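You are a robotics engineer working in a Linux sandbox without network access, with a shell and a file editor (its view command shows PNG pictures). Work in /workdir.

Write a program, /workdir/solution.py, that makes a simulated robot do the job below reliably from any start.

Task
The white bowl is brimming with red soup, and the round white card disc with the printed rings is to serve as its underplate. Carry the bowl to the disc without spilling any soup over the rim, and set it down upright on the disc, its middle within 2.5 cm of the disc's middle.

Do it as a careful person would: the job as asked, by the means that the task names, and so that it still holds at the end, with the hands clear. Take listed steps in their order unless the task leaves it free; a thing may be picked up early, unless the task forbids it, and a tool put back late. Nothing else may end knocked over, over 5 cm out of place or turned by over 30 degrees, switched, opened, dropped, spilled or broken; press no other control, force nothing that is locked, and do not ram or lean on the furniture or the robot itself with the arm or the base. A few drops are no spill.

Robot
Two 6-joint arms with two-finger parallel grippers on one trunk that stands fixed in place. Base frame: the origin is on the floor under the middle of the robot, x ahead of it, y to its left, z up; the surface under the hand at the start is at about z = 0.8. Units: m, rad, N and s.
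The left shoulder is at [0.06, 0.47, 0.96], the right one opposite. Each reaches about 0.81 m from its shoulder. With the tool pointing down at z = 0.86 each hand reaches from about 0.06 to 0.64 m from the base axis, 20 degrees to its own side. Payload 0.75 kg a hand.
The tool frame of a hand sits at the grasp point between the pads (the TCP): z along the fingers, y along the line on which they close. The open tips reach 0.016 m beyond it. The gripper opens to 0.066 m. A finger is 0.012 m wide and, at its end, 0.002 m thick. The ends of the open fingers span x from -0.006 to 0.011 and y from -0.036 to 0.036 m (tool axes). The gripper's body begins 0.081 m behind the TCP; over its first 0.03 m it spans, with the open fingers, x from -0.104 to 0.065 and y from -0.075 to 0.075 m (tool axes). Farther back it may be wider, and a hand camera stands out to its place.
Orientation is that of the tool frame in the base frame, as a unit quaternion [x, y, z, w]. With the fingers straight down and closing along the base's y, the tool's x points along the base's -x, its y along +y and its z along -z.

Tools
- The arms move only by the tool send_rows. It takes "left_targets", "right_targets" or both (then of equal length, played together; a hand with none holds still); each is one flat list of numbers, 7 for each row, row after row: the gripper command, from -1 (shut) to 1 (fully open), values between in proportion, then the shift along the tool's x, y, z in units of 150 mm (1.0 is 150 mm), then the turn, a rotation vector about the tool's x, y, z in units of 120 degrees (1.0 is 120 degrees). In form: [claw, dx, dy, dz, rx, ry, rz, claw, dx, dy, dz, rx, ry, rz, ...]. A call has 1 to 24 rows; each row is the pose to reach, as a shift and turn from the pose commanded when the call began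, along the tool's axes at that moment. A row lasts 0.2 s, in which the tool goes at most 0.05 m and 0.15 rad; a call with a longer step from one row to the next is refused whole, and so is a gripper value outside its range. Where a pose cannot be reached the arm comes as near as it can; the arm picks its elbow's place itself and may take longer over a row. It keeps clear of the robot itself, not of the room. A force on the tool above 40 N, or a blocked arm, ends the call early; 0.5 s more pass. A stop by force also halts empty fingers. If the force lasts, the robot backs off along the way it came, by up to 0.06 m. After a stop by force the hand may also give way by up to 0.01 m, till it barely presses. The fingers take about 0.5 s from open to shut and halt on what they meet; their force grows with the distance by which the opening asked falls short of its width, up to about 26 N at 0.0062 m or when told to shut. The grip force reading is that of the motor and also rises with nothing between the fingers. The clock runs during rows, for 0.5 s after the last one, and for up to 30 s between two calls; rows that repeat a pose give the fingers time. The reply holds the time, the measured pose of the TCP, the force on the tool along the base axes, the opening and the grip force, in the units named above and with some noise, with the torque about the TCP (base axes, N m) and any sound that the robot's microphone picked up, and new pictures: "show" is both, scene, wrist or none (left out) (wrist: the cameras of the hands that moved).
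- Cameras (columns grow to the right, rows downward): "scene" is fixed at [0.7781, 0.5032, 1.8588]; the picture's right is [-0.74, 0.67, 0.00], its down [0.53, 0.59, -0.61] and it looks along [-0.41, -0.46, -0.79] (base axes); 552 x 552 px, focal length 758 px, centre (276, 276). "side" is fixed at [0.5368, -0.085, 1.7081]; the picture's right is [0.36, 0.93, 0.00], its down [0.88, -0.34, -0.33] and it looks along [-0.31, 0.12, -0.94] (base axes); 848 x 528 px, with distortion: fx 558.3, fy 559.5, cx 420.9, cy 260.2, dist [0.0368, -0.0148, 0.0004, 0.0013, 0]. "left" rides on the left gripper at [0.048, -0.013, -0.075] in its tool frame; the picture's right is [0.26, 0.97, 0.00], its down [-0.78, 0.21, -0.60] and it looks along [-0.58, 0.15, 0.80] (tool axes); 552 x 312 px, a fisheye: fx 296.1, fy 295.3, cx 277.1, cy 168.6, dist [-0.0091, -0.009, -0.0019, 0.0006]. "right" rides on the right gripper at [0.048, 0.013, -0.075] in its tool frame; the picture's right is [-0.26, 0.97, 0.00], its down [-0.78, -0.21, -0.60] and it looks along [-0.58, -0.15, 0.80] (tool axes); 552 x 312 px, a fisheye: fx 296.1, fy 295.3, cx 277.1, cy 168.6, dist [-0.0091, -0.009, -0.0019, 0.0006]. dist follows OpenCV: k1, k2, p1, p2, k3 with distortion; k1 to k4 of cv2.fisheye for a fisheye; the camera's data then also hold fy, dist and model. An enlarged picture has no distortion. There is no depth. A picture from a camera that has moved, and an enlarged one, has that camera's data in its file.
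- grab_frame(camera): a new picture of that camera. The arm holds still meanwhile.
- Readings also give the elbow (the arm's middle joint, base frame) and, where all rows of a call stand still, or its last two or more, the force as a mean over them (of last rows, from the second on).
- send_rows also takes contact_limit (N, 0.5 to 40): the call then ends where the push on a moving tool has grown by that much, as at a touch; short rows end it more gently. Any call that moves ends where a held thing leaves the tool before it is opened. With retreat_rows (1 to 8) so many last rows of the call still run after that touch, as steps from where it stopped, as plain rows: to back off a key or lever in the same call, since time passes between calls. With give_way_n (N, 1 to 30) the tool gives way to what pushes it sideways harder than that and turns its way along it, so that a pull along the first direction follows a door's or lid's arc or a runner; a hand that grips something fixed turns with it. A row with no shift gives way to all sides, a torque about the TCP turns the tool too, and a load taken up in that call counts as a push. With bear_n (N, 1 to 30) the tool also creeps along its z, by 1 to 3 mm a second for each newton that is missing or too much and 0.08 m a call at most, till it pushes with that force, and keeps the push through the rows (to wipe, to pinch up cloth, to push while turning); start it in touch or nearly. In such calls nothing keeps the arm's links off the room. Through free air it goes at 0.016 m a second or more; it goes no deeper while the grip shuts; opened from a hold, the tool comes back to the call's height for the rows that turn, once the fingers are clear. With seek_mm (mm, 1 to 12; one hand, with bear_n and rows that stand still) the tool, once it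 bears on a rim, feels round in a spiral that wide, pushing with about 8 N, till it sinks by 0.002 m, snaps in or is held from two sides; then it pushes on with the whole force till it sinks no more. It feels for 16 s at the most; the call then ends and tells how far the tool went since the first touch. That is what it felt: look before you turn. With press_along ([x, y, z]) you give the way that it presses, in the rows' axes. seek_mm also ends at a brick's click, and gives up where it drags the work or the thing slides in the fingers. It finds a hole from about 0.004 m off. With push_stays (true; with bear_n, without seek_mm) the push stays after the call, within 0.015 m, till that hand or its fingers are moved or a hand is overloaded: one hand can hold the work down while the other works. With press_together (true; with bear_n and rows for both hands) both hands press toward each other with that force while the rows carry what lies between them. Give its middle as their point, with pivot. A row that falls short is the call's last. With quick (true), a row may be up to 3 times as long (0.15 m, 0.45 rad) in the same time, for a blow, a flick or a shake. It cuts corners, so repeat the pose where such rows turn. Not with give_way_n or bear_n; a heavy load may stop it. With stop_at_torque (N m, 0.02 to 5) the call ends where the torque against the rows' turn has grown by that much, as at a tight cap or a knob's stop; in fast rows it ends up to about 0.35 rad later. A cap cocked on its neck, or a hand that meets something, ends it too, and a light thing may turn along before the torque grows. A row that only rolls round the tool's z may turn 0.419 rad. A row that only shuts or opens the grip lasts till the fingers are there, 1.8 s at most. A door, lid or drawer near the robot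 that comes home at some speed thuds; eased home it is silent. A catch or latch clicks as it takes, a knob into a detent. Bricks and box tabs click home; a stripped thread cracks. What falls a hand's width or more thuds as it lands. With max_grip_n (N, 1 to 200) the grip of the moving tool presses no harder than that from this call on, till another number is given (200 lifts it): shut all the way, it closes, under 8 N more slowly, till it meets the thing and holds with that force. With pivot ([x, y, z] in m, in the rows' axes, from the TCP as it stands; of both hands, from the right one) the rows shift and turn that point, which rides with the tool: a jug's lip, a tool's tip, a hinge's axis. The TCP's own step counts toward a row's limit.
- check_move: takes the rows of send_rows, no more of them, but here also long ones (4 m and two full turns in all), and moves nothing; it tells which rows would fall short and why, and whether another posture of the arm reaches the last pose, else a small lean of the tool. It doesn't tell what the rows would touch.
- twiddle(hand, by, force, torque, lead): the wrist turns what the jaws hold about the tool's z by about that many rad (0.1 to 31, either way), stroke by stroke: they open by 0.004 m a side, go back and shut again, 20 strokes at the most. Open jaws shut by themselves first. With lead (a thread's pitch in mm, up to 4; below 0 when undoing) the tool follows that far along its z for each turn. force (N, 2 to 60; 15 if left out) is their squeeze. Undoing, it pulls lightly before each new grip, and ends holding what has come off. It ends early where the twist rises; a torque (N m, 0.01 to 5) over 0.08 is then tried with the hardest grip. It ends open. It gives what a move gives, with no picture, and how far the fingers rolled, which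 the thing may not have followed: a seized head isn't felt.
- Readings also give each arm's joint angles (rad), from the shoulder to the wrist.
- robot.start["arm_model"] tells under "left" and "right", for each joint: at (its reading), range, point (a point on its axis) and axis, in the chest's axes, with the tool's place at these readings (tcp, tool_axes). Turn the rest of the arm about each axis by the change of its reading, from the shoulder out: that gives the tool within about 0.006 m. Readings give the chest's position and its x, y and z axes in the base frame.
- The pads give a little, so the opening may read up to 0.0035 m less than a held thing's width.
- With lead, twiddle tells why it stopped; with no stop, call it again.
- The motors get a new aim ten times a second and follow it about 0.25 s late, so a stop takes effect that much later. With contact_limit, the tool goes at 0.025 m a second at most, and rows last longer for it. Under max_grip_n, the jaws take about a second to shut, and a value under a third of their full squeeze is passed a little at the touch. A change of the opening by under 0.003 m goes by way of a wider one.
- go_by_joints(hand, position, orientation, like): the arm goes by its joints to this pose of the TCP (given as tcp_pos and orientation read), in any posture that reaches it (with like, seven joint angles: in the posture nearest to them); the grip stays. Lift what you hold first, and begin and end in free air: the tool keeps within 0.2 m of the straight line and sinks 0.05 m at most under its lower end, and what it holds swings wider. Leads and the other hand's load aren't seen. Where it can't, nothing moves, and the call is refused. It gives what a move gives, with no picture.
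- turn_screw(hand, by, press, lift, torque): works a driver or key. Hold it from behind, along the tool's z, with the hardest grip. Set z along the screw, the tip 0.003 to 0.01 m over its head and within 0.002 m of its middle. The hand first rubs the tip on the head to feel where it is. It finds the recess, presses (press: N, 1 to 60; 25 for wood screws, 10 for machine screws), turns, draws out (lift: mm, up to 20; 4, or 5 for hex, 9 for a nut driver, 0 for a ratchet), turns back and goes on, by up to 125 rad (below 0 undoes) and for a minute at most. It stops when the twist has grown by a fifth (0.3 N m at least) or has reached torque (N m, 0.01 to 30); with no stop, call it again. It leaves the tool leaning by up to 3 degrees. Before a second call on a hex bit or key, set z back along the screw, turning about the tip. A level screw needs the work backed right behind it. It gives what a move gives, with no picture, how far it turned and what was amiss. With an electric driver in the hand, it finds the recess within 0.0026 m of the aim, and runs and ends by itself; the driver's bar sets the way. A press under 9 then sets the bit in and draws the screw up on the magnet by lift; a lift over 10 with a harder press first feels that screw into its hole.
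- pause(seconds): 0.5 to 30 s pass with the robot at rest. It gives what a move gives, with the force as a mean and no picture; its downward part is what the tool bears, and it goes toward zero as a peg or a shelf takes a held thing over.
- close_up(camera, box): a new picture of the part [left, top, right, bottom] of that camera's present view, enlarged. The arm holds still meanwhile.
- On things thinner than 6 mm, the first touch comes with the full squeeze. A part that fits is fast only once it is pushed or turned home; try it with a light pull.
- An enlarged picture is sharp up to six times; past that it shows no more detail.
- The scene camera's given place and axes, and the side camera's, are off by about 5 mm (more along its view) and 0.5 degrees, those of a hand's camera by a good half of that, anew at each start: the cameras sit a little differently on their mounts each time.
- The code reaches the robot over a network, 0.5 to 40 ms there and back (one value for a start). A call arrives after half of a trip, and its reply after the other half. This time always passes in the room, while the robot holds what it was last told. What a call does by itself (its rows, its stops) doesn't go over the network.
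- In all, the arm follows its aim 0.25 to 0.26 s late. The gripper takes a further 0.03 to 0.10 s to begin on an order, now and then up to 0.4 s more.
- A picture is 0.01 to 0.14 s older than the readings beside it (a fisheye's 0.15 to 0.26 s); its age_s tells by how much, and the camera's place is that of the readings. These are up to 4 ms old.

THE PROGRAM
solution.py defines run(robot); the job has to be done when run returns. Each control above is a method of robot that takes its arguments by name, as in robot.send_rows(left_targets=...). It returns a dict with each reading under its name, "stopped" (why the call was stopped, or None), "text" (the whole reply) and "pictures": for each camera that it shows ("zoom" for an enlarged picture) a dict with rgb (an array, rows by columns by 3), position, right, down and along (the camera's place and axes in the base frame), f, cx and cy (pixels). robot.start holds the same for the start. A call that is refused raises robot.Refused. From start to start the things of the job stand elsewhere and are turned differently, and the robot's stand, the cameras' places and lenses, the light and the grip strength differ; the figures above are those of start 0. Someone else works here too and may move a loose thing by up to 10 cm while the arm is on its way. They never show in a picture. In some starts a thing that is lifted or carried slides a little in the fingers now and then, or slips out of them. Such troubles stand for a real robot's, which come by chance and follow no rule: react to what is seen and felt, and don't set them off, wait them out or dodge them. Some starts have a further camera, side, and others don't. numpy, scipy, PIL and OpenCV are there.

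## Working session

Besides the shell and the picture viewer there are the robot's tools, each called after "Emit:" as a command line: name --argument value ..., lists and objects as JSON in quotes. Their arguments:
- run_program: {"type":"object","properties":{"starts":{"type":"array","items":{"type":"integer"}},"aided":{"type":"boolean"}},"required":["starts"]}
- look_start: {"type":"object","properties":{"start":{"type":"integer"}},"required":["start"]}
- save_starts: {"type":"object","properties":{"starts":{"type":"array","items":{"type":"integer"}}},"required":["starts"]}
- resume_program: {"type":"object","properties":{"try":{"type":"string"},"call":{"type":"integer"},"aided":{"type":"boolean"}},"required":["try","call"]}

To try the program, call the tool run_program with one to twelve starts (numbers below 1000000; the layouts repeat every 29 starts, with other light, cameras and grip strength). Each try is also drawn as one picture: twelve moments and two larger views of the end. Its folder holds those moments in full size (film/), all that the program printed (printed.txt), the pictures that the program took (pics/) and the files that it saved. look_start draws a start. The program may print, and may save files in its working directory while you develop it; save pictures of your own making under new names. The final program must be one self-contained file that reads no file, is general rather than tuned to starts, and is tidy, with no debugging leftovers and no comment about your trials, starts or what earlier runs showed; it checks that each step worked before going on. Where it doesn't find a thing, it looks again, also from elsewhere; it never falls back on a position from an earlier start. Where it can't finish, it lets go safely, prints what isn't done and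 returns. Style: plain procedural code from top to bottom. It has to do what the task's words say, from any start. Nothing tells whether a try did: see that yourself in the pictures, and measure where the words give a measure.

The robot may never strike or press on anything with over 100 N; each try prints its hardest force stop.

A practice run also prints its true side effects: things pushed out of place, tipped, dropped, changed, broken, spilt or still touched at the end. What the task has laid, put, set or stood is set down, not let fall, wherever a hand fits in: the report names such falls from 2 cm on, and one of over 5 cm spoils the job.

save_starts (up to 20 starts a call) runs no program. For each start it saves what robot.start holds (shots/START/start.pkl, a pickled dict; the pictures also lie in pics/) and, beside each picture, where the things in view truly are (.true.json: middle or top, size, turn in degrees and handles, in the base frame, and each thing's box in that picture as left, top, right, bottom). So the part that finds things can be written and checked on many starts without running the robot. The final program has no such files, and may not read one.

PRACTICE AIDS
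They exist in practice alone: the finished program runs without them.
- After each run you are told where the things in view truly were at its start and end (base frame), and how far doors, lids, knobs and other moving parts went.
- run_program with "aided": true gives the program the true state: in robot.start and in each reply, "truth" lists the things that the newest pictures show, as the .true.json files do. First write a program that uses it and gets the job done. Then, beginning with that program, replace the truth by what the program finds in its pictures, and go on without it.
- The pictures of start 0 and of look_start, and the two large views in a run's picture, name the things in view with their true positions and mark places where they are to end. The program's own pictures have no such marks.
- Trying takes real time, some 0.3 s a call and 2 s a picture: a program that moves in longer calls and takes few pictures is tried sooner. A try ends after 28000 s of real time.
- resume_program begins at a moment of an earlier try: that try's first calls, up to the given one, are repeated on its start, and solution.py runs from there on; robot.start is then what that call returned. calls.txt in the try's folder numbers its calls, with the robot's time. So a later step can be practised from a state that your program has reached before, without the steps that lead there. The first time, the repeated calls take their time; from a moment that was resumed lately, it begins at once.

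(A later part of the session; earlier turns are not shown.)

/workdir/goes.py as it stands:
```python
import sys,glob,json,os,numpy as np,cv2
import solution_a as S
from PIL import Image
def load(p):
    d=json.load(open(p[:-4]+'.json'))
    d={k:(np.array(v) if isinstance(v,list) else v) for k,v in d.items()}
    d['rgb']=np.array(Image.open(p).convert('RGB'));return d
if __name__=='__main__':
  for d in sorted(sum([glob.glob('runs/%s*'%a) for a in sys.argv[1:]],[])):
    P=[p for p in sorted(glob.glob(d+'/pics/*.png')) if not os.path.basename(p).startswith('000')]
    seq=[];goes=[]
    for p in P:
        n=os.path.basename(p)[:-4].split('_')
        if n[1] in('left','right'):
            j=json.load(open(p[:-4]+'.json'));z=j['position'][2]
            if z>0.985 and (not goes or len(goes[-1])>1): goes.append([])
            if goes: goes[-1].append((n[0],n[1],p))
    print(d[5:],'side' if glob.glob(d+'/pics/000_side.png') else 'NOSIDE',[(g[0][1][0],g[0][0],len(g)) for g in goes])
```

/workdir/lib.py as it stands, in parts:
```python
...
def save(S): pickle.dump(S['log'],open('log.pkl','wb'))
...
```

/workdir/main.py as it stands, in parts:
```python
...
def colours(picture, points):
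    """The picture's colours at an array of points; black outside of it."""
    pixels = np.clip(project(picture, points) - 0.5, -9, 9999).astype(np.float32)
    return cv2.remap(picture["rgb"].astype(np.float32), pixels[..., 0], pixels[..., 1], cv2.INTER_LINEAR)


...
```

```bash
cd /workdir && for f in ends.py seat3.py seat4.py drops.py drops2.py; do echo "=== $f"; cat $f | head -70; done; ls runs/057_start183 runs/057_start183/film; ls v | tail -20
```

```text
=== ends.py
import sys,glob,numpy as np,solution as S
from goes import load
from PIL import Image,ImageDraw
D=sorted(sum([glob.glob('runs/%s*'%a) for a in sys.argv[1:]],[]))
W,H=370,330
im=Image.new('RGB',(4*W,((len(D)+3)//4)*H))
for i,d in enumerate(D):
    ps=sorted(glob.glob(d+'/pics/*_side.png')) or sorted(glob.glob(d+'/pics/*_scene.png'))
    P=load(ps[-1])
    X=np.linspace(0.2,0.68,H);Y=np.linspace(-0.29,0.25,W)
    pts=np.stack(np.broadcast_arrays(X[:,None],Y[None,:],0.8),-1)
    t=Image.fromarray(S.colours(P,pts).clip(0,255).astype(np.uint8));ImageDraw.Draw(t).text((4,4),d[5:],fill='blue')
    im.paste(t,(i%4*W,i//4*H))
im.save('v/ends.png')
=== seat3.py
import sys,glob,os,numpy as np,solution_a as S
from goes import load
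# rim height over its standing height (mm), picture by picture; '!' where the bowl went down in the fingers
for d in sorted(sum([glob.glob('runs/%s*'%a) for a in sys.argv[1:]],[])):
    o=[];rel=None
    for p in sorted(glob.glob(d+'/pics/*.png')):
        n=os.path.basename(p)[:-4].split('_')
        if n[0]=='000' or n[1] not in('left','right'): continue
        P=load(p);A=np.stack([P['right'],P['down'],P['along']],1)
        if P['position'][2]>0.985: o.append('\n   '+n[1][0]+n[0]+':');rel=None;k=0;floor=None;continue
        k+=1
        if rel is None or k<3:
            sc,c=S.find_bowl(P)
            if sc>0.3 or rel is None: last=c
            g={'centre':last,'normal':S.UP,'up':S.UP,'depth':S.SOUP_DEPTH}
        else: g={'centre':P['position']+A@rel[0],'normal':A@rel[1],'up':A@rel[1],'depth':S.SOUP_DEPTH}
        f=S.best_fit([S.fit_bowl(P,g,sp,sn) for sp,sn in(((0.003,0.02,0.05,1e-4),(0.012,0.005,0.002)),((0.015,0.08,0.05,1e-4),(0.02,0.01,0.005,0.002)))],10)
        if not f: o.append('?');continue
        last=f['centre'];new=(A.T@(f['centre']-P['position']),A.T@f['normal'])
        if k==2: floor=last[2]
        if k>2 and floor:
            e=(A@(new[0]-rel[0]))[2]*1e3
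            o.append('%.0f'%((last[2]-floor)*1e3)+('!%.0f@%s'%(-e,n[0]) if e<-4 and k>4 else ''))
        rel=new
    print(d[5:],*o,flush=True)
=== seat4.py
import sys,glob,os,numpy as np,final_d as S
from goes import load
d=glob.glob('runs/%s*'%sys.argv[1])[0];rel=None
for p in sorted(glob.glob(d+'/pics/*.png')):
    n=os.path.basename(p)[:-4].split('_')
    if n[0]=='000' or n[1] not in('left','right'): continue
    P=load(p);A=np.stack([P['right'],P['down'],P['along']],1)
    if P['position'][2]>0.985: rel=None;k=0;continue
    k+=1
    if rel is None or k<3:
        sc,c=S.find_bowl(P)
        if sc>0.3 or rel is None: last=c
        g={'centre':last,'normal':S.UP,'up':S.UP,'depth':S.SOUP_DEPTH};sp0=(0.02,0.05,0.01,2e-4)
        f=S.fit_bowl(P,g,sp0,(0.016,0.008,0.004,0.002))
    else:
        g={'centre':P['position']+A@rel[0],'normal':A@rel[1],'up':A@rel[2],'depth':rel[3]}
        f=S.best_fit([S.fit_bowl(P,g,sp,sn) for sp,sn in(((0.003,0.02,0.05,1e-5),(0.012,0.005,0.002)),((0.015,0.08,0.05,1e-5),(0.02,0.01,0.005,0.002)))],10)
    if not f: print(n[0],'?');continue
    last=f['centre'];rel=(A.T@(f['centre']-P['position']),A.T@f['normal'],A.T@f['up'],f['depth'])
    print(n[0],n[1][0],'n',f['soup_points'],f['rim_points'],'c',(f['centre']*1e3).round().astype(int),'seat',(rel[0]*1e3).round(1),'normal',np.degrees(f['normal'][:2]).round(1),'up',np.degrees(f['up'][:2]).round(1),'tilt',np.degrees((f['normal']-f['up'])[:2]).round(1),'d%.1f'%(f['depth']*1e3),'camz %.1f'%(P['position'][2]*1e3))
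=== drops.py
# droplets on the rim, seen by the hand camera: before the squeeze, after it, and at the end of each go
import sys,glob,os,pickle,numpy as np,final_f as S
from goes import load
from multiprocessing import Pool
MOUNT={'left':([0.048,-0.013,-0.075],[[0.26,0.97,0],[-0.78,0.21,-0.60],[-0.58,0.15,0.80]]),'right':([0.048,0.013,-0.075],[[-0.26,0.97,0],[-0.78,-0.21,-0.60],[-0.58,-0.15,0.80]])}
def tool(P,side):
    A=np.stack([P['right'],P['down'],P['along']],1);R=S.squared_up(A@np.array(MOUNT[side][1]))
    return P['position']-R@MOUNT[side][0],R
def count(P,f):
    from scipy import ndimage as N
    w=S.spokes(f['normal'],720);r=np.linspace(0.0560,0.0598,14)
    c=S.colours(P,f['centre']+r[:,None,None]*w[None])+4
    q=np.log(c[...,0]/c[...,1]);base=N.grey_opening(q,size=(1,17),mode='wrap')
    bright=N.grey_closing(c[...,2],size=(1,17),mode='wrap')
    blob=(q-base>0.16)&(base<0.12)&(bright>90)&(c[...,0]>70)
    L,n=N.label(blob)
    return int((np.bincount(L.ravel())[1:]>=6).sum())
def fit(P,gs):
    return S.best_fit([S.fit_bowl(P,g,(0.015,0.06,0.03,2e-4),(0.016,0.008,0.004,0.002)) for g in gs],12)
def one(d):
    ps=[p for p in sorted(glob.glob(d+'/pics/*.png')) if p.endswith(('left.png','right.png')) and '/000_' not in p]
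    goes=[];out=[]
    for p in ps:
        P=load(p);P['n']=int(os.path.basename(p).split('_')[0]);P['side']=p.split('_')[-1][:-4]
        if P['position'][2]>0.985: goes.append([])
        if goes: goes[-1].append(P)
    for g in goes:
        k=next((i for i in range(2,len(g)) if g[i]['n']-g[i-1]['n']>=11),None)
        if k is None: continue
        flat=lambda c:{'centre':c,'normal':S.UP,'up':S.UP,'depth':S.SOUP_DEPTH}
        f=None
        for P in g[:k]:
            f=fit(P,([f] if f else [])+[flat(S.find_bowl(P)[1])]) or f
        if not f: continue
        a=g[k-1];b=g[k];f2=fit(b,[f]+[{**f,'centre':f['centre']+0.008*S.unit(np.r_[(f['centre']-a['position'])[:2],0])*s} for s in(1,-1)])
        if not f2: continue
        t,R=tool(a,a['side']);t2,R2=tool(b,b['side'])
        z=g[-1];t3,R3=tool(z,z['side']);f3=fit(z,[{**f2,'centre':t3+R3@R2.T@(f2['centre']-t2),'normal':R3@R2.T@f2['normal'],'up':R3@R2.T@f2['up']}])
        sg=np.array([1,1 if a['side']=='left' else -1,1])
        out.append(dict(run=d[5:],n=a['n'],side=a['side'][0],drops=(count(a,f),count(b,f2),count(z,f3) if f3 else -1),seat=R.T@(f['centre']-t)*sg*1e3,normal=np.degrees(R.T@f['normal']*sg),seat2=R2.T@(f2['centre']-t2)*sg*1e3,
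                        moved=R.T@(f2['centre']-f['centre'])*sg*1e3,hand=R.T@(t2-t)*sg*1e3,tilt=np.degrees(R2.T@(f2['normal']-f2['up'])*sg),tries=k-2,reach=S.apart(f['centre'],(0.06,0.47*sg[1]))))
    return out
if __name__=='__main__':
    D=[d for d in sorted(sum([glob.glob('runs/%s*'%a) for a in sys.argv[2:]],[])) if d!='runs/049_start151']
    pickle.dump(sum(Pool(2).map(one,D,1),[]),open(sys.argv[1],'wb'))
=== drops2.py
import sys,pickle,numpy as np
A=pickle.load(open(sys.argv[1],'rb'));print(len(A),'goes')
sq=[a for a in A if a['drops'][1]-a['drops'][0]>=2];la=[a for a in A if a['drops'][2]-a['drops'][1]>=2]
print('new droplets in the squeeze',len(sq),' later in the go',len(la),[a['run'] for a in la])
for a in sq: print(a['run'],a['n'],a['side'],a['drops'],'seat',a['seat'].round(1),'lean %.1f'%a['normal'][1],'moved',a['moved'].round(0),'reach %.2f'%a['reach'])
rest=[a for a in A if a not in sq] if False else [a for a in A if a['drops'][1]-a['drops'][0]<2]
for k in('seat','normal','moved','hand'): print(k,'clean',np.mean([a[k] for a in rest],0).round(1),np.std([a[k] for a in rest],0).round(1),'wet',np.mean([a[k] for a in sq],0).round(1) if sq else '')
runs/057_start183:
calls.txt
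film
film.png
pics
printed.txt
solution.py

runs/057_start183/film:
00_0s.png
01_14s.png
02_27s.png
03_43s.png
04_58s.png
05_65s.png
06_72s.png
07_78s.png
08_90s.png
09_97s.png
10_109s.png
11_124s.png
ends_s.png
f_left.png
f_right.png
h180.png
m.png
m_scene.png
m_side.png
pm.png
prof.png
pud.png
pv.png
pv2.png
rim.png
s104.png
s2.txt
s75.png
s82.png
specks.png
stops031.png
sw.png
```

```bash
cd /workdir && cmp runs/057_start183/solution.py solution.py && echo "ran same file"; python3 ends.py 057 && (timeout 280 python3 seat3.py 057 > v/s57.txt 2>&1; cat v/s57.txt) && timeout 250 python3 drops.py v/d57.pkl 057 && python3 drops2.py v/d57.pkl
```

```text
ran same file
057_start183 
   l009: -1 -1 -1 -0 1 4 6 8 9 4 6 8 7 6 2 -0 -0 -0
057_start185 
   r009: -1 0 3 6 8 5 7 7 8 7 7 7 1 0 0 0 
   l117: -0 -1 -1 0 4 4 6 5 10 7 8 6 1 -0 -0 -0
057_start186 
   l009: 0 -0 0 2 4 7 7 6 8 8 7 7 6 4 1 2 2
057_start187 
   l009: 1 1 2 2 5 8 7 7 9 8 8 6 3 3 3 3
057_start188 
   r009: 0 -2 -0 -1 -0 3 6 9 7 3!5@064 3 3 6 2 1 1 -0 -0 -0 -1 -1 -1 -1 -1 -1 
   l121: -0 1 0 2!9@146 2 3 6 7 10 8 8 7 5 2 2 2
057_start189 
   r009: -0 6 -1!8@035 3 5 5 6 8 6 3 -0 -0 -1 
   l097: 0 0 -1!6@120 -0 -1 -1 1 3 5 7 9 5 7 4 1 -0 0 -1
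057_start192 
   l009: 0 1 3 3 5 8 7 9 8 9 8 8 2 -2 -2 -2
057_start193 
   r008: -0 1 0 3 6 7 9 7 7 7 8 5 2 1 1 0 
   l111: 1 2 2 3 3 6 9 8 7 9 7 3 2 2
057_start194 
   r009: -0 -1 2 5 10 8 8 9 8 8 2!5@077 4 6 8 8 8 3 3 3 1 0 0 -0 -0 -0 -0 -0 -0 
   l141: 1 -1 -1 -1 1 2 6 10 8 8 10 8 6 2 0 1 0
057_start196 
   r009: -0 0 1 2 4 6 8 8 6 2 -1 -1 -1 
   l094: 1 2 2 2 4 6 8 9 8 8 4 3 3 3
057_start197 
   r009: -0 1 1 4 7 4 10 6 9 7 9 8 4 -0 -2 -1 -2 
   l116: -1 0 0 1 4 8 6 8 8 6 3 1 1 1
057_start198 
   l009: -0 0 0 1 4 7 -0!7@051 -1 -1 
   l073: -0 0 3 6 7 3!5@114 7 7 3 1 1 0 
   l152: -0 0 1 2 4 5 11 6 3 0 -0 -0
21 goes
new droplets in the squeeze 0  later in the go 0 []
seat clean [  2.1 -54.5  -1.4] [1.1 1.3 1.2] wet 
normal clean [  0.2  -6.6 -56.9] [0.3 0.3 0. ] wet 
moved clean [-0.2 -1.   0.1] [2.5 2.4 0.9] wet 
hand clean [-0.3  0.1  1.6] [1.3 1.  1.9] wet 
```

View /workdir/v/ends.png

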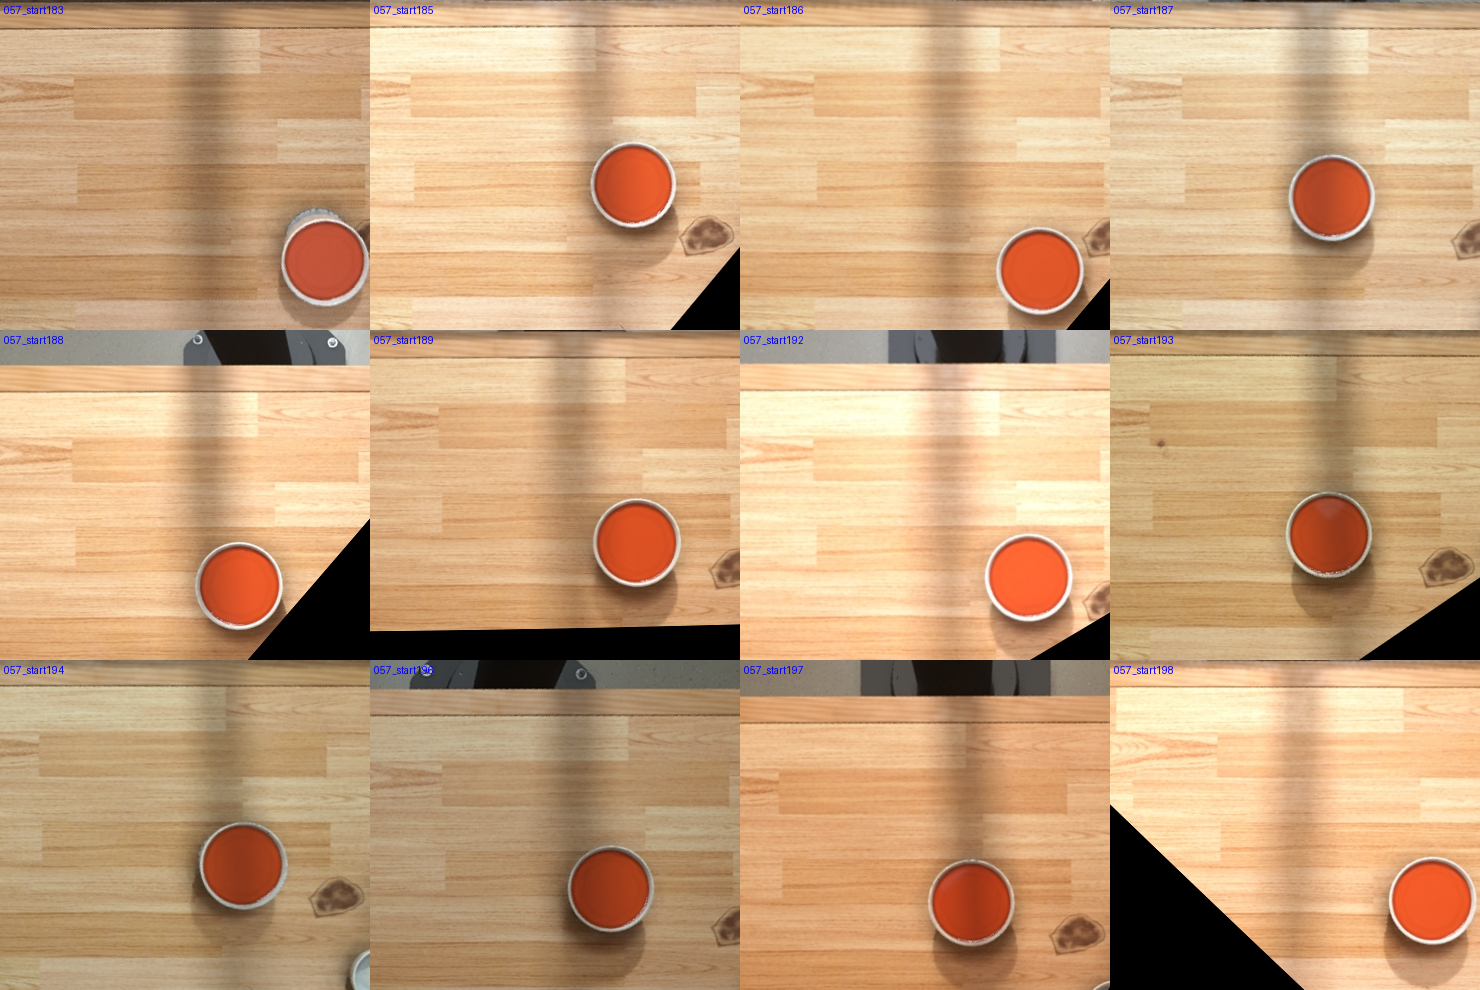

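```bash
cd /workdir && cat > spot.py <<'E'
import glob,numpy as np,solution as S
from goes import load
from PIL import Image,ImageDraw
d='runs/057_start193'
ps=sorted(glob.glob(d+'/pics/*_side.png'))
pick=[ps[0],ps[1],ps[2],ps[len(ps)//3],ps[len(ps)//2],ps[-1]]
W=400
im=Image.new('RGB',(3*W,2*W))
for i,p in enumerate(pick):
    P=load(p)
    X=np.linspace(0.24,0.42,W);Y=np.linspace(-0.30,-0.12,W)
    pts=np.stack(np.broadcast_arrays(X[:,None],Y[None,:],0.8),-1)
    t=Image.fromarray(S.colours(P,pts).clip(0,255).astype(np.uint8));ImageDraw.Draw(t).text((4,4),p.split('/')[-1],fill='blue')
    im.paste(t,(i%3*W,i//3*W))
im.save('v/spot.png')
E
python3 spot.py; ls runs/057_start193/pics | tr '\n' ' '
```

```text
000_left.json 000_left.png 000_right.json 000_right.png 000_scene.json 000_scene.png 000_side.json 000_side.png 004_scene.json 004_scene.png 005_side.json 005_side.png 008_right.json 008_right.png 011_right.json 011_right.png 014_right.json 014_right.png 017_right.json 017_right.png 030_right.json 030_right.png 033_right.json 033_right.png 037_right.json 037_right.png 040_right.json 040_right.png 041_scene.json 041_scene.png 042_side.json 042_side.png 046_right.json 046_right.png 047_scene.json 047_scene.png 048_side.json 048_side.png 052_right.json 052_right.png 053_scene.json 053_scene.png 054_side.json 054_side.png 058_right.json 058_right.png 059_scene.json 059_scene.png 060_side.json 060_side.png 064_right.json 064_right.png 065_scene.json 065_scene.png 066_side.json 066_side.png 070_right.json 070_right.png 071_scene.json 071_scene.png 072_side.json 072_side.png 076_right.json 076_right.png 077_scene.json 077_scene.png 078_side.json 078_side.png 081_right.json 081_right.png 085_right.json 085_right.png 088_right.json 088_right.png 092_right.json 092_right.png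 095_right.json 095_right.png 106_scene.json 106_scene.png 107_side.json 107_side.png 111_left.json 111_left.png 113_left.json 113_left.png 117_left.json 117_left.png 129_left.json 129_left.png 133_left.json 133_left.png 136_left.json 136_left.png 139_left.json 139_left.png 143_left.json 143_left.png 146_left.json 146_left.png 147_scene.json 147_scene.png 148_side.json 148_side.png 153_left.json 153_left.png 154_scene.json 154_scene.png 155_side.json 155_side.png 158_left.json 158_left.png 159_scene.json 159_scene.png 160_side.json 160_side.png 163_left.json 163_left.png 164_scene.json 164_scene.png 165_side.json 165_side.png 168_left.json 168_left.png 169_scene.json 169_scene.png 170_side.json 170_side.png 173_left.json 173_left.png 176_left.json 176_left.png 180_left.json 180_left.png 183_left.json 183_left.png 192_scene.json 192_scene.png 193_side.json 193_side.png 
```

View /workdir/v/spot.png

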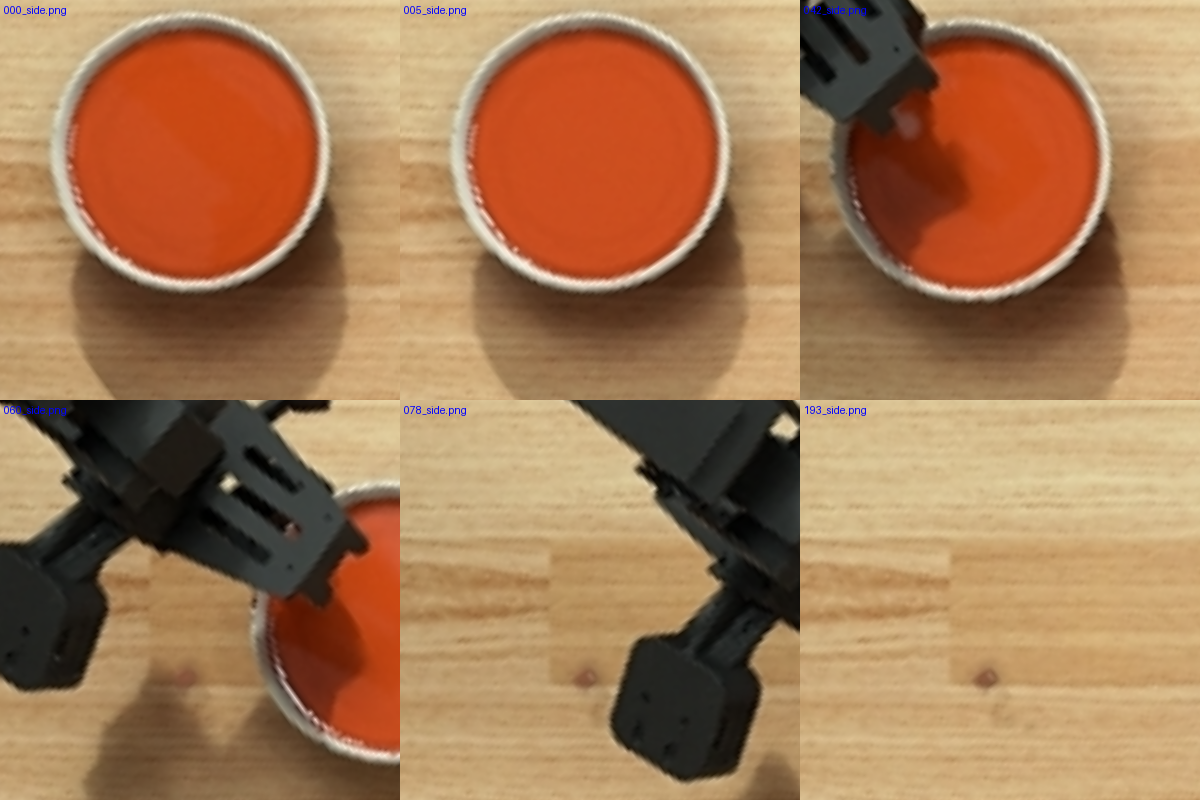

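View /workdir/runs/057_start193/film.png

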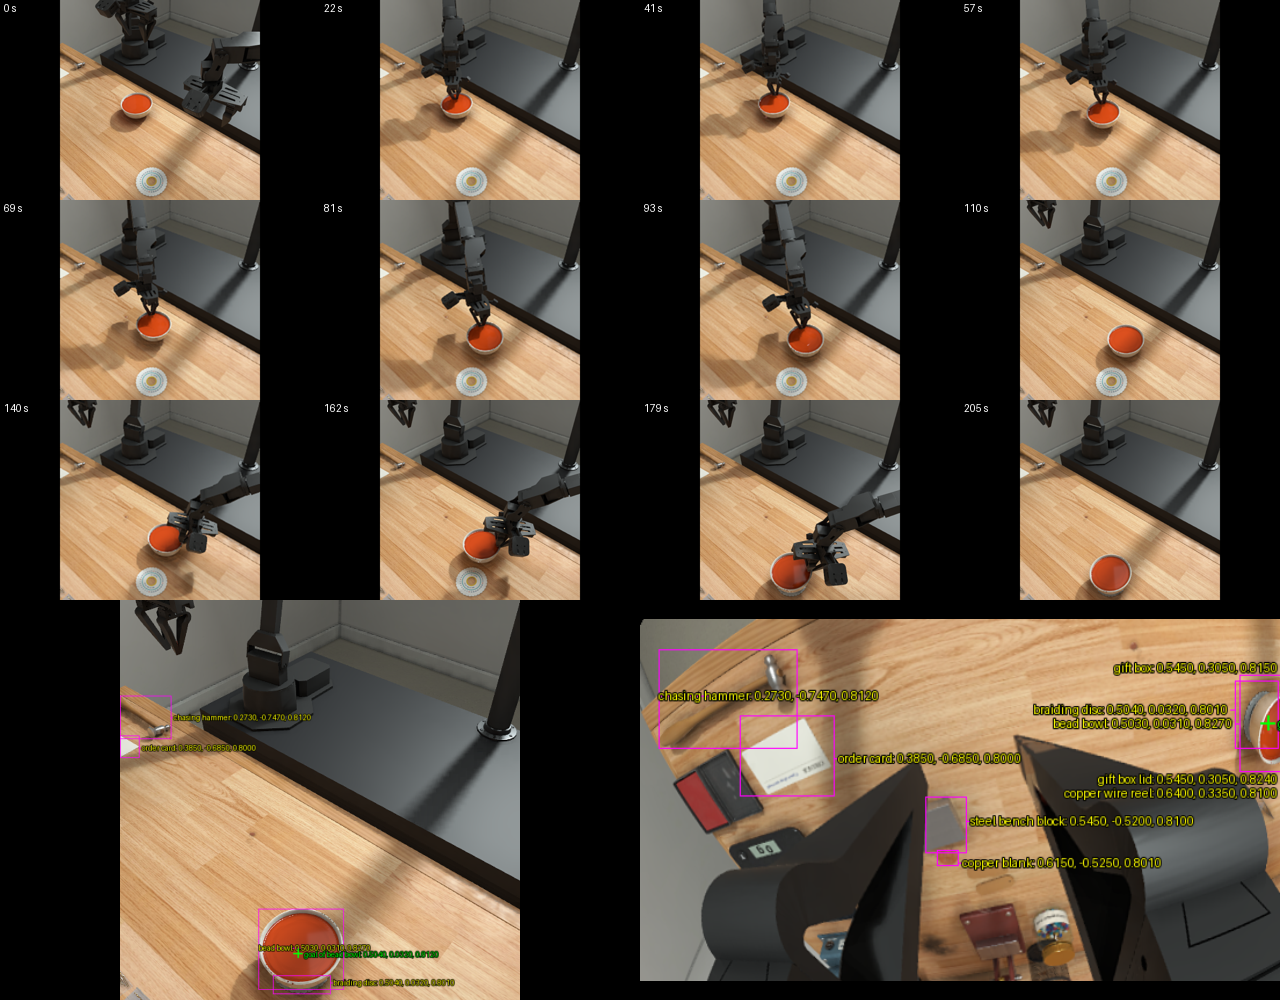

